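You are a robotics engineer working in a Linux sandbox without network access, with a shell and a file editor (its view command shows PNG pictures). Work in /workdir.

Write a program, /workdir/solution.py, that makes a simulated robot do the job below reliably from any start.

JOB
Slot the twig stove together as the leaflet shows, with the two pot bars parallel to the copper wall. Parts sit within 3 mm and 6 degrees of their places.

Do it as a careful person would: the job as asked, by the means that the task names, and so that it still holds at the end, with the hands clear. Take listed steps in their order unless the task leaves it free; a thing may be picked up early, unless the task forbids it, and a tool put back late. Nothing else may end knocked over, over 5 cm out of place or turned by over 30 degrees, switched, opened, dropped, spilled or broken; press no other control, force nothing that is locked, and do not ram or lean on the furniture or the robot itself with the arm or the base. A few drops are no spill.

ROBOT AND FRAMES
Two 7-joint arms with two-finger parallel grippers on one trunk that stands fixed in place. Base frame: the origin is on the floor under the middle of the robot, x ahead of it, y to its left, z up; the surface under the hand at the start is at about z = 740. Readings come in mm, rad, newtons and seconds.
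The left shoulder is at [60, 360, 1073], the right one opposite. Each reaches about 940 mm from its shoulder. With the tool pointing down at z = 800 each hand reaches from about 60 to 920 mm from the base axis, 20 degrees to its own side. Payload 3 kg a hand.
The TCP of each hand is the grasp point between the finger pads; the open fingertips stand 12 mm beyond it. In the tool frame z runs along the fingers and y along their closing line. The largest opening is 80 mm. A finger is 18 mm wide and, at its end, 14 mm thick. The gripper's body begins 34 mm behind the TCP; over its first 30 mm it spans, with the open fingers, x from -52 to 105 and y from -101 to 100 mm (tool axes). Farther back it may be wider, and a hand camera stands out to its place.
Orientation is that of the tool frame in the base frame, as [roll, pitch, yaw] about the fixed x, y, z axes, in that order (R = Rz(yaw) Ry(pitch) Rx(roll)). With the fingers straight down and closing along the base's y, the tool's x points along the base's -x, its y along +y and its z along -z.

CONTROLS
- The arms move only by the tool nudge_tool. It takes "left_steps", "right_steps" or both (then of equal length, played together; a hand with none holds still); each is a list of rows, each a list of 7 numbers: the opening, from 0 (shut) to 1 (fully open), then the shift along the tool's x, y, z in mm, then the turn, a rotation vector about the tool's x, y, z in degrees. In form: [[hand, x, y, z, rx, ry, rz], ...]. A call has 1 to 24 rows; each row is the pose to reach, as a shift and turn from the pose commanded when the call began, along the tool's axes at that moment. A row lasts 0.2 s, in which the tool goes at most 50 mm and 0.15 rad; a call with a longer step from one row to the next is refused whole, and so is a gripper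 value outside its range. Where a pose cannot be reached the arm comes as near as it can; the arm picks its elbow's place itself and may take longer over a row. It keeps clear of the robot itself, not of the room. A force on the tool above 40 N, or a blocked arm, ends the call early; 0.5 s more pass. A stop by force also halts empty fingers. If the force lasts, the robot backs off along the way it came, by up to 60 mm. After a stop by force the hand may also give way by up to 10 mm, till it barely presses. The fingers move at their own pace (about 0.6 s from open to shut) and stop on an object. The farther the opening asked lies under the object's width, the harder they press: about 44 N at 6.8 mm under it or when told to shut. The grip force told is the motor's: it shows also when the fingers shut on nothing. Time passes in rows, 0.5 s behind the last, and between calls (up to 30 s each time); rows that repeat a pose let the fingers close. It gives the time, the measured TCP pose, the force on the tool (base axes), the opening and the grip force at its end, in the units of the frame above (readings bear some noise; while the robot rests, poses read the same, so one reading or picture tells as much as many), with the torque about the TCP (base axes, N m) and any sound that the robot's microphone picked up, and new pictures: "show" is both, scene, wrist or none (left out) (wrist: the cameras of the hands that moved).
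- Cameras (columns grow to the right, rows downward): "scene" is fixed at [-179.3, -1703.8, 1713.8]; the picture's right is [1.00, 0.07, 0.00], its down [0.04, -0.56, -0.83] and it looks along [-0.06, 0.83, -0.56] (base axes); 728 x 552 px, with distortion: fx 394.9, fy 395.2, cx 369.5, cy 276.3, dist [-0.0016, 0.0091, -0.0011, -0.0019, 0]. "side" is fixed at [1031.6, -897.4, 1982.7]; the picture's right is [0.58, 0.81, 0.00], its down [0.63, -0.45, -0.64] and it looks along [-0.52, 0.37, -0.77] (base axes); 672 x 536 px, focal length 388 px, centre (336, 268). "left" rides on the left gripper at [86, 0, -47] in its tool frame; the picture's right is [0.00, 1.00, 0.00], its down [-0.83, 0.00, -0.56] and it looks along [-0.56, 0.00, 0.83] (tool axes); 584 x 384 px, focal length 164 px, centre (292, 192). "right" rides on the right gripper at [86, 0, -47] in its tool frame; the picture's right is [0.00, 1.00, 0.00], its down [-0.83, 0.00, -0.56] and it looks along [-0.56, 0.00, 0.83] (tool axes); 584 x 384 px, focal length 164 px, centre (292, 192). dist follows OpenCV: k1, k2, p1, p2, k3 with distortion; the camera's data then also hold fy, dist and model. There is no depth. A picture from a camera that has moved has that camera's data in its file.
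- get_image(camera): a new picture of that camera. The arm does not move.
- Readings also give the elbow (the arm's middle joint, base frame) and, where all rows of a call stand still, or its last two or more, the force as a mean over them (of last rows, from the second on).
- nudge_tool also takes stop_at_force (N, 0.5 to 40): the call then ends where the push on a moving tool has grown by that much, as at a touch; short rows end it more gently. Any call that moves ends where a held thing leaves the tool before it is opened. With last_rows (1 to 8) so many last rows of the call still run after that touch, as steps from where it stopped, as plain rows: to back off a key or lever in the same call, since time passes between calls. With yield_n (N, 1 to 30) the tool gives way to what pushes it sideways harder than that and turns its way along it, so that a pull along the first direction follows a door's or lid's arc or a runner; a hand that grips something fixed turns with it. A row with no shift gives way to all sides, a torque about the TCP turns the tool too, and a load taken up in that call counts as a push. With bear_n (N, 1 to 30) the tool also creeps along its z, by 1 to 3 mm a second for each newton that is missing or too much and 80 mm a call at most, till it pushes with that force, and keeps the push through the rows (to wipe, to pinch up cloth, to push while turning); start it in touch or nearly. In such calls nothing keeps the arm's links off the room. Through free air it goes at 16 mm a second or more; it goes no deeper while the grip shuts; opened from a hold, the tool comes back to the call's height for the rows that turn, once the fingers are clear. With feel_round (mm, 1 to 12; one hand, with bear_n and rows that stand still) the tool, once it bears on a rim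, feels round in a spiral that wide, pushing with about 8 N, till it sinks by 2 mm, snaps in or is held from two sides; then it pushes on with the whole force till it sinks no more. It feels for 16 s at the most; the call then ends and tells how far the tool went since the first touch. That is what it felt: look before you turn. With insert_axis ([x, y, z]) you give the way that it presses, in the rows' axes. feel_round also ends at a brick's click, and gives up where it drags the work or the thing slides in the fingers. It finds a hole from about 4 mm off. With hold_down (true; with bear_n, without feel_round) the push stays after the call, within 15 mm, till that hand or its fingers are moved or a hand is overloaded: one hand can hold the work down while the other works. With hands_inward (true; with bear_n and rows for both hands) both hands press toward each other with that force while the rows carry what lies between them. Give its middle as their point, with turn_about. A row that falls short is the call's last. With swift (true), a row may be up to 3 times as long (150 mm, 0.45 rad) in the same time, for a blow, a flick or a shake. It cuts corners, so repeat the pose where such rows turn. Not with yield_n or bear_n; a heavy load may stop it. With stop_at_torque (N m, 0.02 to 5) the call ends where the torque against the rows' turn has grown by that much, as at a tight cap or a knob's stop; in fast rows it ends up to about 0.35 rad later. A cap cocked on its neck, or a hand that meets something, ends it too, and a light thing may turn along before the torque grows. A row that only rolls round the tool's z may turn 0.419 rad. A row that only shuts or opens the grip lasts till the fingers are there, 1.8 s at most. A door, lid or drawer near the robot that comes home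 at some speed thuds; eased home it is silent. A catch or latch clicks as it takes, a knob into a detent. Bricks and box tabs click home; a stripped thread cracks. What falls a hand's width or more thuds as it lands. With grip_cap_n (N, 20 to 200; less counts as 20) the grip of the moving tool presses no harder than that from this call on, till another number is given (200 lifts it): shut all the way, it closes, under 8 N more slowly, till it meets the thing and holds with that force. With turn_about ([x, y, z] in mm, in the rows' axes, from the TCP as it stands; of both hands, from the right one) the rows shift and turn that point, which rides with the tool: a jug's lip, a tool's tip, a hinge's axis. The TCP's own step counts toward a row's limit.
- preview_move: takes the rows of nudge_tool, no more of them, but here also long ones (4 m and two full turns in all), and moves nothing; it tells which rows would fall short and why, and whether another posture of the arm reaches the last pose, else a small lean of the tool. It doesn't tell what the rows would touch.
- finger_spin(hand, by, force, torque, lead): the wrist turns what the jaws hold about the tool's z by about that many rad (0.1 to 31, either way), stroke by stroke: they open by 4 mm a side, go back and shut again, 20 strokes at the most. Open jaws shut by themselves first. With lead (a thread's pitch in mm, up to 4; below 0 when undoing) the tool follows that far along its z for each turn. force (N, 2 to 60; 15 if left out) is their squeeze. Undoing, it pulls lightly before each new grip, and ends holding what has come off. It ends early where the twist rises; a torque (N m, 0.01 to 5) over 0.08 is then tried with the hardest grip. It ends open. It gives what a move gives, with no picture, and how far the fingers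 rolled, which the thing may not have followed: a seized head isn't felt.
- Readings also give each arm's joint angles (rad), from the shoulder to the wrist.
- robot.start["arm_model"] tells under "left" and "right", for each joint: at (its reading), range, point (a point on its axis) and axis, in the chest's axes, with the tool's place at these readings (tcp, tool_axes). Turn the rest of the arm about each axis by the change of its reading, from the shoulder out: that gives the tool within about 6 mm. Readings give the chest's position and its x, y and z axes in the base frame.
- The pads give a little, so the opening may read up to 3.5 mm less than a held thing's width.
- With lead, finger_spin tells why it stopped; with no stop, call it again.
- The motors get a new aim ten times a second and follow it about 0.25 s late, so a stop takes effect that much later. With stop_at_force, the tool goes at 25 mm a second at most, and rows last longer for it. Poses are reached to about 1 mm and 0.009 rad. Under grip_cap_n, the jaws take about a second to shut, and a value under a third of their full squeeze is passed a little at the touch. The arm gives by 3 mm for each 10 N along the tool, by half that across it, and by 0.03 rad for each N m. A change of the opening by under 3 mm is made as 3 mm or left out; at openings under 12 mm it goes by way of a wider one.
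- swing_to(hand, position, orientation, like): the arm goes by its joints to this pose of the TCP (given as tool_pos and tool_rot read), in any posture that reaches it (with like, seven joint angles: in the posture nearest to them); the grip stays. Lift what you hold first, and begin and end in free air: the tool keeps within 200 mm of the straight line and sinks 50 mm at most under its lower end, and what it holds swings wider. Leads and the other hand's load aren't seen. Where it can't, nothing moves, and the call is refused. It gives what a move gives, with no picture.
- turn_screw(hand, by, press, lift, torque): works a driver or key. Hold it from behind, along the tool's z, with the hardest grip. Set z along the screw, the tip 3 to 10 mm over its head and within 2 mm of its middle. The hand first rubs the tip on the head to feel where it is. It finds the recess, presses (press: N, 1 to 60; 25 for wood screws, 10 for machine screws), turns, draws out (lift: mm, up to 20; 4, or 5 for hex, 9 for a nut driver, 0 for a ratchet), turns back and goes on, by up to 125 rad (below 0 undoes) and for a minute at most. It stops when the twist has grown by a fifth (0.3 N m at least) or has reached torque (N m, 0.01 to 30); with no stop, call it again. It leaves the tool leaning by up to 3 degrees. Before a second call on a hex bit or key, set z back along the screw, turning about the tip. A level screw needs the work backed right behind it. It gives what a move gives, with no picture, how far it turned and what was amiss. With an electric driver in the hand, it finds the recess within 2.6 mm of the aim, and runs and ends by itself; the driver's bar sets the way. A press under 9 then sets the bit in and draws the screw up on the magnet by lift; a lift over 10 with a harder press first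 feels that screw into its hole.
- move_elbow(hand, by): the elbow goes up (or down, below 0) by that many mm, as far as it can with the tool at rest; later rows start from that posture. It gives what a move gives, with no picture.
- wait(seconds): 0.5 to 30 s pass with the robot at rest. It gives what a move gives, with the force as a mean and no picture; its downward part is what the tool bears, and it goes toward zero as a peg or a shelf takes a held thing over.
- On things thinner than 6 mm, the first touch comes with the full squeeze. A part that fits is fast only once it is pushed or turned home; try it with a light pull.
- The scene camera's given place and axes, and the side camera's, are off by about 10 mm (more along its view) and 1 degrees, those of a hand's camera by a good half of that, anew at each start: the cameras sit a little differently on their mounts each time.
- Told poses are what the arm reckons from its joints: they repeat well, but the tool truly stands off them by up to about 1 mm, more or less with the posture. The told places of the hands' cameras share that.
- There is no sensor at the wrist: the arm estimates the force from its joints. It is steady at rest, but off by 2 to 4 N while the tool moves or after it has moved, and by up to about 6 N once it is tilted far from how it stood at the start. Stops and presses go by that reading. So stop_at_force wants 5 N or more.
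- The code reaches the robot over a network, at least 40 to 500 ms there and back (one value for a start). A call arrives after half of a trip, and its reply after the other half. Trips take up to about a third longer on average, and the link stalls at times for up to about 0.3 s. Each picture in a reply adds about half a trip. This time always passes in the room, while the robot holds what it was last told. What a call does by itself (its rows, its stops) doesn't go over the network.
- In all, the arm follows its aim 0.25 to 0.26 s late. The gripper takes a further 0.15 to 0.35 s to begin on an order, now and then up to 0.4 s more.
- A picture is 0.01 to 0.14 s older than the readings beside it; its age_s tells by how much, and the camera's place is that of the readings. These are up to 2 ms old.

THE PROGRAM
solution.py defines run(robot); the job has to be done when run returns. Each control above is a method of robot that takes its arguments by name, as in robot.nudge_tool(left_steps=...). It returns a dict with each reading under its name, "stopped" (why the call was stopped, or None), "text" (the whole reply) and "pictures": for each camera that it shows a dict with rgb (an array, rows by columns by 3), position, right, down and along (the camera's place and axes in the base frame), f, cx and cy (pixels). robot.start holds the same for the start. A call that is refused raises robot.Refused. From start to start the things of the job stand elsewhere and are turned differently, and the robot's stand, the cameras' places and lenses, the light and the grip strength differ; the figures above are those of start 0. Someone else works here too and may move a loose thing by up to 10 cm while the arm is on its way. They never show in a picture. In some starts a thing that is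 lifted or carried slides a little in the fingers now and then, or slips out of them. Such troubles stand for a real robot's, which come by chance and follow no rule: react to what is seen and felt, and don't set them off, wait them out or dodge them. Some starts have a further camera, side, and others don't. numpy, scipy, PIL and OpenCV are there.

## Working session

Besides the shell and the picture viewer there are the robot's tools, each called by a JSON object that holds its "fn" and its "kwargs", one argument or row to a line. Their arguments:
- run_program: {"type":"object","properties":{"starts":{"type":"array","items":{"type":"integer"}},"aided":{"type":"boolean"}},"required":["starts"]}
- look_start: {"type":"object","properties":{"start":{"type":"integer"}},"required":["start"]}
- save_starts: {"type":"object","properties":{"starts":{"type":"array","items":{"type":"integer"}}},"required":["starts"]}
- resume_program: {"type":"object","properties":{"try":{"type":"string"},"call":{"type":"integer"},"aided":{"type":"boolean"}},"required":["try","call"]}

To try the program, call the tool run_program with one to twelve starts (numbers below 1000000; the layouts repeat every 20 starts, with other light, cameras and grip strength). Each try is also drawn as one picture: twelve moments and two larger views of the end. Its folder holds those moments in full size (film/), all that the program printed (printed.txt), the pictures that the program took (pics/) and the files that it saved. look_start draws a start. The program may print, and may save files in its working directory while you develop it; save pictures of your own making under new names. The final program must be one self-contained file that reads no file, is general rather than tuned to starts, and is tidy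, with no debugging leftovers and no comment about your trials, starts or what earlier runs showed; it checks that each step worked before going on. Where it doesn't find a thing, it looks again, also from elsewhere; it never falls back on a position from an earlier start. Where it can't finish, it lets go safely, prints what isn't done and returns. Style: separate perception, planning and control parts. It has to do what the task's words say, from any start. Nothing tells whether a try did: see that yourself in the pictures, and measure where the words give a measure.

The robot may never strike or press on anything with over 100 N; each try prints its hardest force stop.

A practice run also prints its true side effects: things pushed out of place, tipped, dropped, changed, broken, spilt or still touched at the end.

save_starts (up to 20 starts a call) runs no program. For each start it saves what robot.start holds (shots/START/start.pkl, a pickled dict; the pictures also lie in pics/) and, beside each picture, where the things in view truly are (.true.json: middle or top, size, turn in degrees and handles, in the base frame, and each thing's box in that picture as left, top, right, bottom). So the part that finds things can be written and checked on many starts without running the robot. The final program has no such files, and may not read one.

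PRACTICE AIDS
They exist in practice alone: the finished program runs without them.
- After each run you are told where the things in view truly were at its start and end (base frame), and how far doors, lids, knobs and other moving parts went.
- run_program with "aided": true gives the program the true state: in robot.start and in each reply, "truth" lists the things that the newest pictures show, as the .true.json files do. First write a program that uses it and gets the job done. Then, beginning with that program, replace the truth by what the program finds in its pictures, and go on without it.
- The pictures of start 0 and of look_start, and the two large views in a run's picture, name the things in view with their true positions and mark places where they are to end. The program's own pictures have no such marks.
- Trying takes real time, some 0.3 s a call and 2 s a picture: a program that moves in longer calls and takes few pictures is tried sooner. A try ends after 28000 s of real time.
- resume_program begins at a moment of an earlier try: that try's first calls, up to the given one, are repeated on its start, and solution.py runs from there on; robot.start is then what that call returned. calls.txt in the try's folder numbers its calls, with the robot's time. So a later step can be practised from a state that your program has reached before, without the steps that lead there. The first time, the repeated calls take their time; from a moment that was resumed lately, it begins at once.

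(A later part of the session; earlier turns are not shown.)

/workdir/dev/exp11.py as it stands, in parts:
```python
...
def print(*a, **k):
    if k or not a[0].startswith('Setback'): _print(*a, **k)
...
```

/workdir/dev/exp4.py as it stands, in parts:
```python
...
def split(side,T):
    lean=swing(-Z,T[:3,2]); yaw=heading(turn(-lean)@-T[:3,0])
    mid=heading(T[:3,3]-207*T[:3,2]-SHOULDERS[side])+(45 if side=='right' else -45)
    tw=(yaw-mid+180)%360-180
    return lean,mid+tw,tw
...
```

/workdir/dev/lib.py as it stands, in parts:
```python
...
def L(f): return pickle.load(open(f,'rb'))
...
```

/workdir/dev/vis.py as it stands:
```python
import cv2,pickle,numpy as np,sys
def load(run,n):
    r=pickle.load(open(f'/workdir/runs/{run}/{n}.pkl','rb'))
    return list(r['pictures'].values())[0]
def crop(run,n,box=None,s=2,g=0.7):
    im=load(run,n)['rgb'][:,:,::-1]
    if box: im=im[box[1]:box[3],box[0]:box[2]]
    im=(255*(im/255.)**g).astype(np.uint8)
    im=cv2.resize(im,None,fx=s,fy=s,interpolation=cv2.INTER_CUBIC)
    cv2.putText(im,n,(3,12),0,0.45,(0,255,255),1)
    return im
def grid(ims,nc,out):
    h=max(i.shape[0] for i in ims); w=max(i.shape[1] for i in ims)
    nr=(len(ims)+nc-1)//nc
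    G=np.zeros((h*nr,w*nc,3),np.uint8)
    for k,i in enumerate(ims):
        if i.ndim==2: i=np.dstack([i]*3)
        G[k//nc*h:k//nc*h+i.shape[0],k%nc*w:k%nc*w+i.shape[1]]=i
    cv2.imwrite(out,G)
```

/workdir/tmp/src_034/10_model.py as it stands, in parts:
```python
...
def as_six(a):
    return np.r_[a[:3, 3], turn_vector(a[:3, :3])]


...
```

```bash
cd /workdir; grep -n -E "SHORTFALL|SURVEY" runs/0[23]*_start{1,21,41,61,101,121,141,161,181,201,221}/log.txt 2>/dev/null | grep SHORT | cut -c1-150; awk '/SHORTFALL/{f=1} f&&n++<22' runs/037_start201/log.txt | cut -c1-200
```

```text
runs/024_start101/log.txt:52:  59.5 SHORTFALL 40
runs/027_start121/log.txt:52:  55.1 SHORTFALL 40
runs/029_start141/log.txt:75:  92.2 SHORTFALL 40
runs/030_start141/log.txt:52:  53.1 SHORTFALL [-41.79  -4.18  -0.  ]
runs/032_start161/log.txt:57:  61.4 SHORTFALL [-41.79  -4.16  -0.  ]
runs/034_start181/log.txt:55:  63.4 SHORTFALL [-44.78  -4.49  -0.  ]
runs/037_start201/log.txt:55:  64.6 SHORTFALL [-41.79  -4.16  -0.  ]
runs/037_start221/log.txt:55:  64.4 SHORTFALL [-41.79  -4.18  -0.  ]
  64.6 SHORTFALL [-41.79  -4.16  -0.  ]
  73.2   mv l 24   [773.1 110.6 893.7] err [-0.27 -0.08  0.29] 0.3 w 80.0 F [0.7, -0.1, 1.0] j [ 0.3   0.85  0.05  1.23 -0.05  1.06 -0.48] ey 269
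  76.4   mv l 12   [749.8 134.7 822.6] err [0.04 0.59 0.24] 0.1 w 80.0 F [0.8, 0.4, -0.2] j [ 0.38  0.86 -0.08  1.43  0.08  0.86  0.27] ey 259
  76.4 views 9
  76.4     fit board 0.86/241  | stove 0.91/176 [ 0.35 -0.01 -0.05 -0.11  0.05  0.04] tools 0.7/0.06 0.6/0.11
  78.9   mv l 2   [750.2 133.1 816.5] err [-0.06 -0.7  -0.29] 0.4 w 32.8 F [0.3, 0.9, 2.3] j [ 0.38  0.88 -0.07  1.41  0.08  0.87  0.28] ey 257
  81.2   mv l 4 9.0  [749.9 134.  776.9] err [-0.36  0.2   0.11] 0.2 w 32.8 F [0.6, 1.8, 3.5] j [ 0.37  0.95 -0.07  1.4   0.08  0.8   0.27] ey 255
  82.7   mv l 3   [750.  134.  777.1] err [0.1 0.  0.2] 0.1 w 22.2 F [0.3, 2.7, 3.1] j [ 0.37  0.95 -0.07  1.4   0.08  0.8   0.27] ey 255
  85.1   mv l 5 20.0  [709.7 130.3 777. ] err [ 1.49  0.46 -0.1 ] 0.7 w 22.2 F [6.9, 1.8, 0.3] j [ 0.4   0.84 -0.07  1.61  0.08  0.69  0.3 ] ey 252
  86.8   mv l 3   [708.6 129.5 776.9] err [-1.1 -0.8 -0.1] 0.5 w 32.4 F [2.4, 2.5, 2.4] j [ 0.4   0.83 -0.07  1.61  0.08  0.69  0.3 ] ey 252
  88.6   mv l 5   [708.7 129.9 822.4] err [0.1 0.4 0.5] 0.0 w 32.4 F [1.3, 1.8, 0.5] j [ 0.41  0.74 -0.07  1.64  0.07  0.76  0.3 ] ey 257
  90.4   mv l 3   [708.2 130.1 841.7] err [-0.5  0.2 -0.7] 0.0 w 79.6 F [0.9, 1.8, -0.2] j [ 0.41  0.71 -0.08  1.65  0.07  0.78  0.3 ] ey 259
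  90.4 views 10
  90.4     fit board 0.87/309  | stove 0.88/186 [-0.08 -0.06 -0.15 -0.08  0.02 -0.02] tools 0.7/0.09 0.5/0.14
  90.4 PLAN corner post ('right', 30, array([ 683.56, -235.16,  749.3 ,   -0.02,   -0.02,   89.97]), array([ 0., -0.,  0.]))
  95.6   mv r 16   [ 683.2 -235.   882.3] err [-0.32  0.17 -0.  ] 0.3 w 80.0 F [-0.2, 0.2, -0.7] j [-0.41  0.58  0.56  1.93  0.36  0.7  -1.78] ey -414
 100.9   mv l 22   [801.  196.8 925. ] err [ 0.66 -0.3   0.21] 0.3 w 79.6 F [-0.5, -1.4, 0.8] j [-0.01  0.8   0.26  1.3   0.07  0.99 -1.34] ey 343
 100.9 views 11
 100.9     fit board 0.91/202  | stove 0.81/108 [-0.58 -1.07 -0.3   0.05 -0.01  0.23] tools 0.5/0.18 0.3/0.14
 100.9     fit corner post 0.81/48 [ 0.07  0.1  -0.22 -0.28  0.01  0.01]
 103.6   mv r 2   [ 683.8 -235.   876.6] err [ 0.12  0.02 -0.06] 0.5 w 33.5 F [-0.4, -0.4, -0.6] j [-0.41  0.59  0.55  1.92  0.34  0.69 -1.78] ey -413
 105.9   mv r 4 9.0  [ 683.7 -234.8  836.6] err [ 0.02  0.22 -0.06] 0.4 w 33.5 F [0.1, -0.2, 0.8] j [-0.39  0.68  0.53  1.91  0.33  0.64 -1.79] ey -417
```

```bash
cd /workdir; awk '/PLAN copper/{f=1} /PLAN top frame/{f=0} f' runs/037_start201/log.txt | grep -v -E "views|fit board" | cut -c1-215 | head -70
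```

```text
 340.4 PLAN copper wall ('left', 0, array([883.91, 359.72, 749.43,   0.02,  -0.02, -90.03]), array([-0., -5., -0.]))
 347.4   mv l 24   [853.4 359.9 885.7] err [ 0.7   0.17 -0.81] 0.6 w 80.0 F [1.4, 0.8, 1.2] j [-0.15  1.    0.25  1.04 -0.24  1.05 -1.48] ey 385
 348.5   mv l 2   [852.5 359.9 863.3] err [-0.2   0.17 -0.66] 0.2 w 80.0 F [1.5, -0.2, 0.7] j [-0.15  1.01  0.24  1.07 -0.25  0.99 -1.46] ey 386
 352.1   mv r 13   [615.9 -33.4 991.7] err [ 1.   -0.59 -1.02] 0.1 w 80.0 F [0.4, -1.1, 0.9] j [ 0.26  0.28  0.27  2.01  0.02  0.62 -0.36] ey -297
 352.1     fit copper wall 0.80/76 [ 0.14  0.22 -0.45  0.03  0.19 -0.03]
 355.0   mv l 3   [877.4 360.  860.6] err [-0.27  0.11  0.4 ] 0.4 w 30.0 F [-0.9, -0.3, 0.0] j [-0.1   1.19  0.23  0.76 -0.24  1.12 -1.5 ] ey 374
 357.3   mv l 5 9.0  [877.7 359.9 819.8] err [ 0.03  0.01 -0.4 ] 0.3 w 30.0 F [-0.1, 2.4, 2.3] j [-0.09  1.27  0.23  0.7  -0.24  1.1  -1.5 ] ey 372
 359.1   mv l 3   [878.1 359.8 820. ] err [ 0.4 -0.1  0.2] 0.2 w 2.0 F [9.5, 0.6, 1.4] j [-0.09  1.28  0.23  0.69 -0.24  1.11 -1.5 ] ey 371
 360.7   mv l 2 20.0 TOUCH [874.2 360.5 820.4] err [ -3.9   0.7 -17.6] 1.0 w 2.0 F [2.8, -1.4, 3.2] j [-0.09  1.27  0.23  0.69 -0.24  1.12 -1.5 ] ey 372
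 362.2   mv l 3   [874.1 360.8 820.5] err [-0.1  0.3  0.1] 0.0 w 12.9 F [0.2, 0.8, 2.5] j [-0.09  1.27  0.23  0.7  -0.24  1.12 -1.5 ] ey 372
 364.1   mv l 5   [874.4 361.1 866. ] err [0.3 0.3 0.5] 0.0 w 12.9 F [0.8, -2.2, 0.4] j [-0.1   1.19  0.23  0.74 -0.23  1.17 -1.5 ] ey 373
 365.5   mv l 3   [873.7 361.2 886.1] err [-0.7  0.1  0.1] 0.3 w 80.0 F [2.8, -1.9, 0.2] j [-0.1   1.15  0.23  0.76 -0.23  1.18 -1.5 ] ey 374
 365.5 SETBACK in pick_up the copper wall is caught
 368.8   mv r 13   [ 519.9 -320.  1019.9] err [-0.1   0.22 -0.1 ] 0.2 w 80.0 F [-0.5, 0.3, 0.4] j [ 0.02 -0.19  0.07  2.43  0.02  0.9   0.07] ey -354
 373.3   mv l 16   [861.4 377.9 921.7] err [-0.05 -0.28  0.48] 0.2 w 80.0 F [2.2, -1.1, 0.5] j [-0.21  0.92  0.25  1.13  0.    0.94 -0.86] ey 404
 378.0   mv l 18   [854.4 360.8 921. ] err [ 0.19  0.14 -0.22] 0.3 w 80.0 F [2.7, 1.7, -0.6] j [-0.03  0.81  0.04  1.32 -0.03  0.75  0.01] ey 365
 382.8   mv l 18   [861.9 342.8 921.1] err [ 0.42 -0.36 -0.12] 0.5 w 80.0 F [0.4, -0.6, 1.5] j [ 0.17  0.91 -0.18  1.14 -0.07  0.93  0.9 ] ey 324
 382.8     fit copper wall 0.00/27 [ 0.  0.  0. -0.  0. -0.]
 382.8     fit copper wall 0.04/72 [-0.43 -0.53 -0.   -0.8   0.91  0.61]
 382.8     fit copper wall 0.00/80 [-0.03  1.8  -1.04 -1.83  0.4   0.36]
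 382.8     fit copper wall 0.07/116 [-1.59 -4.71  1.33 -4.46 -2.41 -0.71]
 382.8     fit copper wall 0.05/124 [-0.38 -1.74 -0.74  1.79 -1.82  0.81]
 382.8     fit copper wall 0.03/177 [-0.9  -0.92  3.68 -0.35  0.95  0.48]
 382.8     fit copper wall 0.86/129 [-0.12 -4.23 -1.25  3.4  -0.18  0.47]
 382.8     fit copper wall 0.69/210 [ 0.14 -1.92 -2.3  -1.23 -0.54  0.12]
 382.8 FIND copper wall True [879.69 359.84 748.17   2.54  -2.83 -89.54]
 382.8 SEATED False copper wall [-282.02  177.18  -33.19    3.42   -0.21   -0.74]
 382.8 PLAN copper wall ('left', 0, array([879.69, 359.84, 748.17,   2.54,  -2.83, -89.54]), array([ 0.02, -3.  ,  0.01]))
 389.7   mv l 24   [851.7 353.7 913.9] err [-0.63  0.12 -0.4 ] 0.3 w 80.0 F [0.0, 0.3, 0.5] j [-0.09  1.04  0.21  0.86 -0.2   1.25 -1.25] ey 372
 391.9   mv l 7   [846.7 359.8 861.7] err [-0.09 -0.02 -0.22] 0.4 w 80.0 F [1.6, 1.3, 1.6] j [-0.15  0.98  0.24  1.15 -0.25  0.93 -1.46] ey 388
 395.5   mv r 13   [613.9 -34.3 992.5] err [ 0.92  0.39 -0.22] 0.2 w 80.0 F [-0.8, -0.3, -1.3] j [ 0.27  0.27  0.27  2.02  0.02  0.62 -0.35] ey -297
 395.5     fit copper wall 0.48/70 [-0.13  0.14  1.75 -0.71 -0.22  0.36]
 397.9   mv l 3   [871.3 361.4 860.4] err [0.1  0.51 0.24] 0.3 w 26.1 F [1.0, -0.1, 2.1] j [-0.13  1.12  0.24  0.89 -0.23  1.05 -1.48] ey 381
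 400.2   mv l 5 9.0  [871.1 360.6 819.6] err [-0.1  -0.29 -0.56] 0.3 w 26.1 F [1.5, 1.1, 2.0] j [-0.11  1.2   0.23  0.84 -0.24  1.02 -1.48] ey 378
 401.9   mv l 3   [871.8 360.7 820.3] err [0.7 0.1 0.7] 0.3 w 1.6 F [6.2, 2.4, 1.3] j [-0.11  1.21  0.23  0.82 -0.24  1.04 -1.49] ey 377
 403.5   mv l 2 20.0 TOUCH [867.4 362.  820.4] err [ -4.4   1.3 -17.9] 1.2 w 2.0 F [2.0, -0.1, 0.3] j [-0.11  1.2   0.23  0.83 -0.23  1.06 -1.48] ey 378
 405.3   mv l 3   [867.5 362.1 820.9] err [0.1 0.1 0.5] 0.4 w 12.9 F [0.6, 0.3, 0.2] j [-0.12  1.19  0.23  0.85 -0.23  1.04 -1.48] ey 379
 407.0   mv l 5   [867.5 361.9 865.5] err [ 0.  -0.2 -0.4] 0.0 w 12.9 F [1.1, -0.8, -0.6] j [-0.12  1.11  0.24  0.88 -0.23  1.09 -1.48] ey 380
 408.4   mv l 3   [867.5 361.7 885.6] err [ 0.  -0.2  0.1] 0.0 w 79.6 F [1.7, 2.2, 1.8] j [-0.12  1.08  0.24  0.88 -0.22  1.12 -1.48] ey 380
 408.4 SETBACK in pick_up the copper wall is caught
 411.7   mv r 13   [ 519.7 -320.1 1020.2] err [-0.3   0.12  0.2 ] 0.2 w 80.0 F [0.3, 0.4, 0.0] j [ 0.03 -0.19  0.06  2.43  0.01  0.91  0.07] ey -355
 416.6   mv l 16   [854.6 379.5 922.2] err [-0.26  0.18  0.98] 0.3 w 79.6 F [4.5, -1.1, -1.0] j [-0.22  0.88  0.25  1.19  0.01  0.91 -0.86] ey 405
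 421.3   mv l 18   [877.8 362.1 920.9] err [ 0.15  0.24 -0.32] 0.4 w 79.6 F [1.3, -0.7, 2.0] j [-0.03  0.92  0.04  1.13 -0.04  0.84  0.02] ey 365
 426.0   mv l 18   [853.9 343.7 921.4] err [-1.04 -0.59  0.18] 0.3 w 79.6 F [1.2, 3.2, -0.3] j [ 0.17  0.87 -0.17  1.2  -0.08  0.9   0.9 ] ey 325
 426.0     fit copper wall 0.09/39 [ 0.53  0.19 -0.01 -0.35  0.46  0.98]
 426.0     fit copper wall 0.13/44 [-0.5   0.01 -0.02 -0.41  0.72  0.3 ]
 426.0     fit copper wall 0.19/100 [-0.1  -1.7   0.33 -2.6   0.82 -0.35]
 426.0     fit copper wall 0.25/84 [ 4.49 -2.82 -8.34 -0.48 -0.41  0.07]
 426.0     fit copper wall 0.02/151 [-0.65 -1.25 -0.21  1.93 -0.71 -0.65]
 426.0     fit copper wall 0.12/210 [ 1.   -1.86 -0.53 -1.14 -1.47 -0.69]
 426.0     fit copper wall 0.12/173 [ 1.88 -1.98  0.98  1.33  2.47 -1.86]
 426.0     fit copper wall 0.71/202 [-0.16  0.54 -1.08  3.4  -0.55  0.06]
 426.0     fit copper wall 0.32/11 [ 0.    0.19 -0.28 -0.93 -0.87 -0.42]
 426.0     fit copper wall 0.40/5 [-0.   -0.1   0.08  0.39 -2.2  -2.78]
 426.0     fit copper wall 0.18/98 [-0.   -0.18  0.23  0.71 -0.11  0.09]
 426.0     fit copper wall 0.23/104 [ 1.82  0.06 -1.82 -0.17  0.36  1.84]
 426.0     fit copper wall 0.16/115 [ 1.95  4.22 -2.61  2.16 -0.2  -0.17]
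 426.0     fit copper wall 0.30/213 [ 0.55  0.38  3.63  0.33 -1.29  0.18]
 426.0     fit copper wall 0.26/239 [-1.01  0.5  -1.51 -0.3   1.89  2.32]
 426.0     fit copper wall 0.31/146 [-1.69 -0.43 -1.18  0.45 -3.83 -1.31]
 426.0     fit copper wall 0.56/348 [  2.94  -0.09  -1.46   0.66 -11.99   1.24]
 426.0     fit copper wall 0.16/179 [ 2.08  1.19 -3.36  3.53 -3.42  2.39]
 426.0     fit copper wall 0.41/315 [ 1.2   0.13 -0.58 -1.13 -1.18  0.77]
 426.0     fit copper wall 0.59/142 [ 0.38  1.8   0.    2.22 -1.03  0.48]
 426.0     fit copper wall 0.60/144 [ 0.26 -3.29 -2.28 -2.88 -0.89  0.54]
 426.0     fit copper wall 0.25/304 [-5.2   2.2   0.98  1.49  5.31  1.06]
 426.0     fit copper wall 0.40/5 [-0.   -0.1   0.08  0.39 -2.2  -2.78]
 426.0     fit copper wall 0.46/27 [ 1.83 -0.3  -0.56 -0.15  1.33 -1.06]
 426.0     fit copper wall 0.23/24 [-0.83 -0.12 -0.22  1.67  0.35 -1.16]
 426.0     fit copper wall 0.37/41 [ 1.6   0.56  0.6  -0.9  -0.84 -0.44]
```

```bash
cd /workdir; awk '/PLAN copper/{f=1} /PLAN top frame/{f=0} f' runs/037_start201/log.txt | awk '$1>=426' | grep -v -E "views|fit " | cut -c1-175 | head -36; echo; for r in 024_start101 027_start121 029_start141 030_start141 032_start161 034_start181 037_start221; do echo $r; awk '/PLAN copper/{f=1} /PLAN top frame/{f=0} f' runs/$r/log.txt | grep -E "PLAN|mv l" | grep -B1 -E "PLAN| 20.0 " | grep -v '^--' | cut -c1-150 | head -4; done; grep -n -i -E "stopp|stop" runs/037_start201/calls.txt | sed -n 1,3p | cut -c1-300
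```

```text
 426.0   mv l 18   [853.9 343.7 921.4] err [-1.04 -0.59  0.18] 0.3 w 79.6 F [1.2, 3.2, -0.3] j [ 0.17  0.87 -0.17  1.2  -0.08  0.9   0.9 ] ey 325
 426.0    slow find 32.1
 426.0 FIND copper wall True [889.28 267.54 794.01  83.38  48.16 -40.39]
 426.0    slow seek 33.5
 426.0 SEATED False copper wall [-105.79  193.1     7.61   26.53  -83.23  -25.3 ]
 426.0 PLAN copper wall None
 426.0 SETBACK in advance no hand could take the copper wall as it lay
 458.2   mv r 6   [ 519.9 -320.2 1020.1] err [-0.1   0.02  0.1 ] 0.4 w 80.0 F [0.7, -0.7, 0.7] j [ 0.03 -0.2   0.06  2.43  0.01  0.9   0.08] ey -354
 464.4   mv l 24   [856.1 310.5 921.4] err [1.02 0.18 0.18] 0.0 w 79.6 F [-0.3, -0.8, 1.9] j [-0.15  0.9   0.28  1.16 -0.02  0.93 -0.88] ey 383
 465.5   mv l 2   [854.6 310.2 920.6] err [-0.48 -0.12 -0.62] 0.0 w 79.6 F [3.0, -2.3, 2.3] j [-0.15  0.9   0.28  1.17 -0.02  0.93 -0.88] ey 383
 470.2   mv l 18   [864.5 270.2 921.5] err [-0.16 -0.09  0.28] 0.3 w 79.6 F [1.1, 1.5, 1.2] j [ 0.07  0.87  0.06  1.21 -0.07  0.79  0.04] ey 335
 474.9   mv l 18   [847.1 233.7 921.2] err [ 0.6   0.35 -0.02] 0.3 w 79.6 F [0.9, 0.8, -0.3] j [ 0.29  0.89 -0.14  1.16 -0.11  0.93  0.94] ey 288
 474.9    slow find 33.4
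 474.9 FIND copper wall True [873.67 362.87 747.87   3.67  -3.12 -89.03]
 474.9    slow seek 34.4
 474.9 SEATED False copper wall [-281.67  178.22  -33.49    4.34    0.29   -0.69]
 474.9 PLAN copper wall ('left', 0, array([873.67, 362.87, 747.87,   3.67,  -3.12, -89.03]), array([ 0., -0., -0.]))
 510.8   mv l 24   [844.2 317.1 912.7] err [-0.44  0.12 -0.23] 0.3 w 79.6 F [-1.4, 0.9, -0.5] j [-0.08  1.    0.26  0.94 -0.23  1.22 -1.29] ey 364
 512.9   mv l 7   [843.7 361.9 862.1] err [ 0.39 -0.09 -0.68] 0.3 w 79.6 F [1.4, 0.3, 0.7] j [-0.16  0.99  0.26  1.12 -0.27  0.99 -1.44] ey 389
 516.4   mv r 13   [610.  -33.2 992.9] err [ 1.27 -0.01  0.18] 0.5 w 80.0 F [0.4, -1.0, 0.1] j [ 0.27  0.26  0.27  2.03  0.04  0.62 -0.36] ey -297
 519.3   mv l 3   [867.7 361.9 859.9] err [ 0.03 -0.31 -0.21] 0.1 w 20.3 F [1.1, -0.2, 2.5] j [-0.12  1.14  0.25  0.83 -0.26  1.12 -1.47] ey 378
 521.6   mv l 4 9.0  [867.4 362.2 820. ] err [-0.27 -0.01 -0.11] 0.2 w 20.3 F [1.0, -0.3, 1.9] j [-0.11  1.21  0.24  0.81 -0.27  1.08 -1.47] ey 377
 523.2   mv l 3   [867.4 362.2 820.1] err [0.  0.  0.1] 0.3 w 2.0 F [3.2, -0.3, 2.2] j [-0.11  1.22  0.24  0.81 -0.26  1.08 -1.47] ey 377
 524.6   mv l 2 20.0  [867.7 362.6 837. ] err [ 0.3  0.4 -1.1] 0.3 w 2.0 F [2.4, -1.6, -0.5] j [-0.12  1.18  0.24  0.83 -0.26  1.1  -1.48] ey 378
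 530.2   mv l 24   [703.9  76.8 959.6] err [-0.32  0.18  2.24] 0.4 w 2.0 F [2.3, -0.3, -0.7] j [ 0.09  0.62  0.41  1.52 -0.26  1.05 -0.99] ey 305
 530.2 INHAND copper wall [-1.07  0.04 -0.89 -0.   -0.1   0.06] w 2.0
 532.5   mv l 1 7.0  [701.7  78.2 949.1] err [-0.18  0.29 -0.87] 0.2 w 2.0 F [3.2, 2.1, 2.7] j [ 0.1   0.63  0.4   1.53 -0.27  1.04 -0.97] ey 304
 532.5 INHAND copper wall [-1.12  0.06 -1.03 -0.05 -0.34  0.07] w 2.0
 534.8   mv l 1 7.0  [701.8  78.3 946.4] err [0.03 0.54 0.89] 0.4 w 2.0 F [0.0, -1.2, -0.3] j [ 0.1   0.64  0.4   1.52 -0.27  1.05 -0.97] ey 304
 535.9   mv l 1 7.0  [701.6  77.1 936.4] err [-0.17 -0.66 -0.11] 0.2 w 2.0 F [2.5, -0.8, 1.1] j [ 0.1   0.64  0.39  1.54 -0.28  1.02 -0.97] ey 303
 540.6   mv l 9 7.0 TOUCH [702.1  77.9 852.5] err [0.33 0.14 4.49] 0.4 w 2.0 F [0.5, -0.2, 1.9] j [ 0.06  0.79  0.44  1.55 -0.4   0.9  -0.89] ey 309
 542.4   mv l 3   [702.1  77.9 852.5] err [0. 0. 0.] 0.0 w 12.9 F [0.6, -0.3, 2.0] j [ 0.06  0.79  0.44  1.55 -0.4   0.9  -0.89] ey 309
 544.1   mv l 5   [702.1  77.9 897.6] err [0.  0.  0.1] 0.1 w 12.9 F [-0.7, 2.0, 0.1] j [ 0.04  0.72  0.46  1.55 -0.37  0.96 -0.91] ey 312
 545.5   mv l 3   [701.8  78.3 917.3] err [-0.3  0.4 -0.3] 0.2 w 79.6 F [0.5, -2.0, 1.3] j [ 0.04  0.69  0.47  1.54 -0.35  1.   -0.92] ey 313
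 545.5 SEATED True copper wall [-0.01 -0.45  1.12 -0.52 -0.63  0.23]
 545.5    slow advance 37.0

024_start101
 334.9 PLAN copper wall ('left', 0, array([883.63, 360.29, 748.78,   0.  ,  -0.01, -90.01]), array([-0., -5.,  0.]))
 353.3   mv l 3   [877.7 360.7 820.6] err [ 0.4  0.4 -0.6] 0.2 w 1.8 F [6.6, -3.0, 0.9] j [-0.09  1.29  0.23  0.66 -0.23  1.13 -1.51] ey 370
 354.9   mv l 2 20.0  [877.6 360.8 837.2] err [-0.1  0.1 -1.4] 0.2 w 1.8 F [-1.6, -2.1, -0.2] j [-0.09  1.25  0.23  0.69 -0.23  1.14 -1.51] ey 372
027_start121
 315.9 PLAN copper wall ('left', 0, array([883.41, 360.58, 748.69,  -0.02,  -0.02, -89.94]), array([ 0.01, -5.  ,  0.  ]))
 332.6   mv l 3   [877.5 360.  820.7] err [0.5 0.2 0.3] 0.2 w 1.6 F [6.5, -0.1, -0.7] j [-0.09  1.28  0.22  0.68 -0.24  1.12 -1.5 ] ey 370
 333.9   mv l 2 20.0  [876.4 360.8 836.3] err [-1.1  0.8 -2.4] 0.0 w 1.6 F [0.3, -2.5, -3.3] j [-0.09  1.24  0.22  0.72 -0.24  1.12 -1.5 ] ey 372
029_start141
 345.5 PLAN copper wall ('left', 0, array([883.53, 360.11, 749.02,   0.02,   0.01, -90.04]), array([-0., -5., -0.]))
 362.7   mv l 3   [878.7 360.3 819.8] err [ 0.9  0.1 -0.1] 0.2 w 1.6 F [7.6, 0.1, -2.8] j [-0.07  1.3   0.19  0.64 -0.2   1.13 -1.52] ey 368
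 364.1   mv l 2 20.0  [877.8 359.7 836.1] err [-0.9 -0.6 -1.7] 0.2 w 1.6 F [2.4, -1.1, -3.0] j [-0.07  1.26  0.19  0.68 -0.2   1.14 -1.52] ey 369
030_start141
 305.1 PLAN copper wall ('left', 0, array([883.52, 360.14, 748.96,   0.02,  -0.  , -90.03]), array([-0., -5., -0.]))
 327.3   mv l 3   [878.4 359.9 820.3] err [0.8 0.4 0.1] 0.2 w 1.6 F [9.3, -0.2, -0.1] j [-0.1   1.31  0.26  0.64 -0.27  1.14 -1.5 ] ey 370
 328.8   mv l 2 20.0  [877.3 360.3 837.5] err [-1.1  0.4 -0.8] 0.3 w 1.6 F [1.6, -0.1, -3.5] j [-0.11  1.25  0.26  0.69 -0.27  1.14 -1.5 ] ey 373
032_start161
 345.3 PLAN copper wall ('left', 0, array([883.5 , 359.93, 749.09,   0.02,  -0.  , -89.96]), array([ 0., -5., -0.]))
 363.8   mv l 3   [878.5 360.7 821.5] err [ 0.4  0.4 -0.5] 0.2 w 1.9 F [7.5, -1.9, 0.8] j [-0.13  1.3   0.34  0.67 -0.36  1.13 -1.48] ey 376
 365.6   mv l 2 20.0 TOUCH [877.1 361.3 832.3] err [-1.4  0.6 -7.2] 0.4 w 1.9 F [-0.2, -2.7, 12.0] j [-0.13  1.28  0.34  0.68 -0.36  1.14 -1.47] ey 37
 390.9   mv l 18   [844.  321.8 920.8] err [-0.15 -0.46 -0.08] 0.2 w 80.0 F [0.4, -0.3, -0.2] j [ 0.12  0.83 -0.06  1.26 -0.2   0.9   0.99] ey 330
034_start181
 338.8 PLAN copper wall ('left', 0, array([883.86, 359.82, 749.59,  -0.01,  -0.04, -90.01]), array([-0., -5.,  0.]))
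 358.5   mv l 3   [878.7 360.4 821. ] err [1.  0.5 1. ] 0.5 w 2.0 F [6.0, -0.1, 1.0] j [-0.08  1.31  0.22  0.63 -0.23  1.14 -1.51] ey 369
 360.0   mv l 2 20.0  [877.7 360.5 836.6] err [-1.   0.1 -2.4] 0.2 w 2.0 F [-1.4, 0.4, -0.6] j [-0.09  1.26  0.23  0.68 -0.23  1.15 -1.51] ey 371
037_start221
 327.6 PLAN copper wall ('left', 0, array([883.54, 360.37, 748.96,   0.  ,   0.  , -90.  ]), array([ 0., -5., -0.]))
 346.0   mv l 3   [878.7 359.7 819.9] err [0.5 0.2 0.5] 0.1 w 1.8 F [7.1, 0.4, 0.5] j [-0.08  1.29  0.22  0.66 -0.23  1.12 -1.51] ey 369
 347.4   mv l 2 20.0  [877.6 360.  836.3] err [-1.1  0.3 -1.6] 0.1 w 1.8 F [-1.3, -0.6, -1.0] j [-0.09  1.25  0.22  0.7  -0.23  1.13 -1.51] ey 371
```

```bash
cd /workdir/dev; cat tru.py; python - <<'E'
import sys; sys.path.insert(0,'/workdir/dev')
from lib import *
for d in ('037_start201','037_start221','034_start181'):
    last=None
    for f in sorted(glob.glob(f'/workdir/runs/{d}/v*.pkl'))[6:]:
        r=L(f); p=as_six(r['state']['pan'])[[0,1,5]]
        if last is None or abs(p-last).max()>0.9: print(d,f[-8:],r['time_s'],p); last=p
E
```

```text
# tru.py run name n... : truth of things by name in views
import pickle,sys
for n in sys.argv[3:]:
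    d=pickle.load(open(f'/workdir/runs/{sys.argv[1]}/v{int(n):03d}.pkl','rb')); seen=set()
    for s,t in d['truths'].items():
        for x in t or []:
            k=str([x.get(k) for k in ('centre','yaw','tilt','foot_top_z')])
            if sys.argv[2] in x['name'] and k not in seen: seen.add(k); print(n,k)
037_start201 v007.pkl 55.4 [803.88  79.27  -0.04]
037_start201 v010.pkl 90.4 [764.43  76.88   0.55]
037_start201 v012.pkl 116.2 [763.78  75.75   0.75]
037_start201 v013.pkl 126.2 [764.07  76.92   0.54]
037_start201 v036.pkl 395.5 [762.3   75.36   1.17]
037_start201 v040.pkl 465.5 [758.15  77.18   1.61]
037_start201 v045.pkl 532.5 [757.38  78.18   1.71]
037_start201 v048.pkl 579.1 [756.21  79.22   2.07]
037_start221 v007.pkl 55.7 [803.64  80.85  -0.09]
037_start221 v008.pkl 64.4 [803.76  79.79  -0.01]
037_start221 v010.pkl 83.3 [762.97  77.66   0.44]
037_start221 v012.pkl 109.4 [763.05  76.73   0.58]
037_start221 v013.pkl 111.2 [763.39  78.17   0.55]
037_start221 v038.pkl 399.9 [760.97  78.84   1.1 ]
037_start221 v040.pkl 425.8 [760.45  77.8    0.92]
037_start221 v042.pkl 450.6 [761.51  78.36   0.65]
037_start221 v044.pkl 474.8 [760.07  77.94   0.96]
037_start221 v045.pkl 476.9 [761.11  78.22   0.9 ]
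037_start221 v046.pkl 485.8 [760.14  78.13   0.98]
037_start221 v047.pkl 498.9 [761.7   78.01   0.86]
034_start181 v007.pkl 54.3 [804.    80.12   0.37]
034_start181 v010.pkl 84.5 [761.21  76.63   0.44]
034_start181 v011.pkl 95.2 [760.2   76.67   0.37]
034_start181 v030.pkl 289.4 [760.15  75.59   0.13]
034_start181 v032.pkl 312.1 [760.05  76.51   0.38]
034_start181 v040.pkl 425.6 [758.35  77.35   1.34]
034_start181 v042.pkl 451.9 [758.75  76.34   1.4 ]
034_start181 v043.pkl 465.4 [757.3   77.62   0.92]
034_start181 v044.pkl 476.2 [758.6   77.37   0.97]
034_start181 v046.pkl 504.6 [757.25  77.75   1.07]
034_start181 v047.pkl 514.0 [759.7   76.87   0.9 ]
```

```bash
cd /workdir; python - <<'E'
import glob,re,numpy as np
A=[]
for d in sorted(glob.glob('runs/03[2-7]_start*')):
    S=[(float(m[1]),int(m[2]),float(m[3])) for m in re.finditer(r'fit board ([\d.]+)/(\d+)  \| stove ([\d.]+)',open(d+'/log.txt').read())]
    if int(d.split('start')[1])%20==1: print(d,' '.join('%d'%(100*s[0]) for s in S))
    else: A+=[(s[0],s[1],d[5:]) for s in S]
print(len(A),np.percentile([a[0] for a in A],[0,.1,1,5,50]),sorted(A)[:8]); print(np.percentile([a[1] for a in A],[0,1,5,50]))
E
python dev/tru.py 037_start201 board 7 33 36 40 45 50 55; python dev/tru.py 037_start221 board 7 33 36 40 45
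```

```text
runs/032_start161 91 94 93 94 90 91 92 90 87 89 83 86 83 93 90 90 81 88 93 89 89 92 91 88 90 87 87 90 49 73 93 92 88 63 59 59 56 62 94 63 53 54 67 84 83 57
runs/034_start181 93 93 90 91 88 92 91 90 90 89 84 82 83 91 94 92 87 85 84 94 90 89 90 92 93 90 91 89 89 94 94 94 89 62 61 74 64 56 61 66 87 85 51
runs/037_start201 83 89 89 86 87 91 90 87 90 82 80 87 92 92 91 80 81 91 89 88 89 88 87 86 79 80 89 51 75 31 28 45 56 56 56 37 43 40 44 40 39 52 44 41 42 37
runs/037_start221 88 85 86 88 87 92 91 90 91 88 84 83 89 92 92 90 82 80 92 88 89 92 92 89 90 87 87 92 91 93 88 64 62 59 61 51 49 64 49 40 55 56
2708 [0.74    0.76707 0.7807  0.82    0.89   ] [(0.74, 282, '036_start135'), (0.75, 178, '033_start164'), (0.76, 302, '035_start183'), (0.77, 271, '033_start165'), (0.77, 271, '033_start168'), (0.77, 272, '037_start198'), (0.77, 276, '032_start151'), (0.77, 295, '035_start186')]
[104. 131. 161. 269.]
7 [[779.0, 80.0, 751.0], -90.0, 0, [740.0, 763.0]]
33 [[776.0, 81.0, 751.0], -90.0, 0, [740.0, 763.0]]
36 [[776.0, 81.0, 751.0], -90.0, 0, [740.0, 763.0]]
40 [[772.0, 82.0, 751.0], -89.0, 0, [740.0, 763.0]]
45 [[770.0, 82.0, 751.0], -89.0, 0, [740.0, 763.0]]
50 [[770.0, 82.0, 751.0], -89.0, 0, [740.0, 763.0]]
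55 [[770.0, 82.0, 751.0], -89.0, 0, [740.0, 763.0]]
7 [[779.0, 80.0, 751.0], -90.0, 0, [740.0, 763.0]]
33 [[779.0, 80.0, 751.0], -90.0, 0, [740.0, 763.0]]
36 [[776.0, 81.0, 751.0], -90.0, 0, [740.0, 763.0]]
40 [[776.0, 81.0, 751.0], -90.0, 0, [740.0, 763.0]]
45 [[776.0, 81.0, 751.0], -90.0, 0, [740.0, 763.0]]
```

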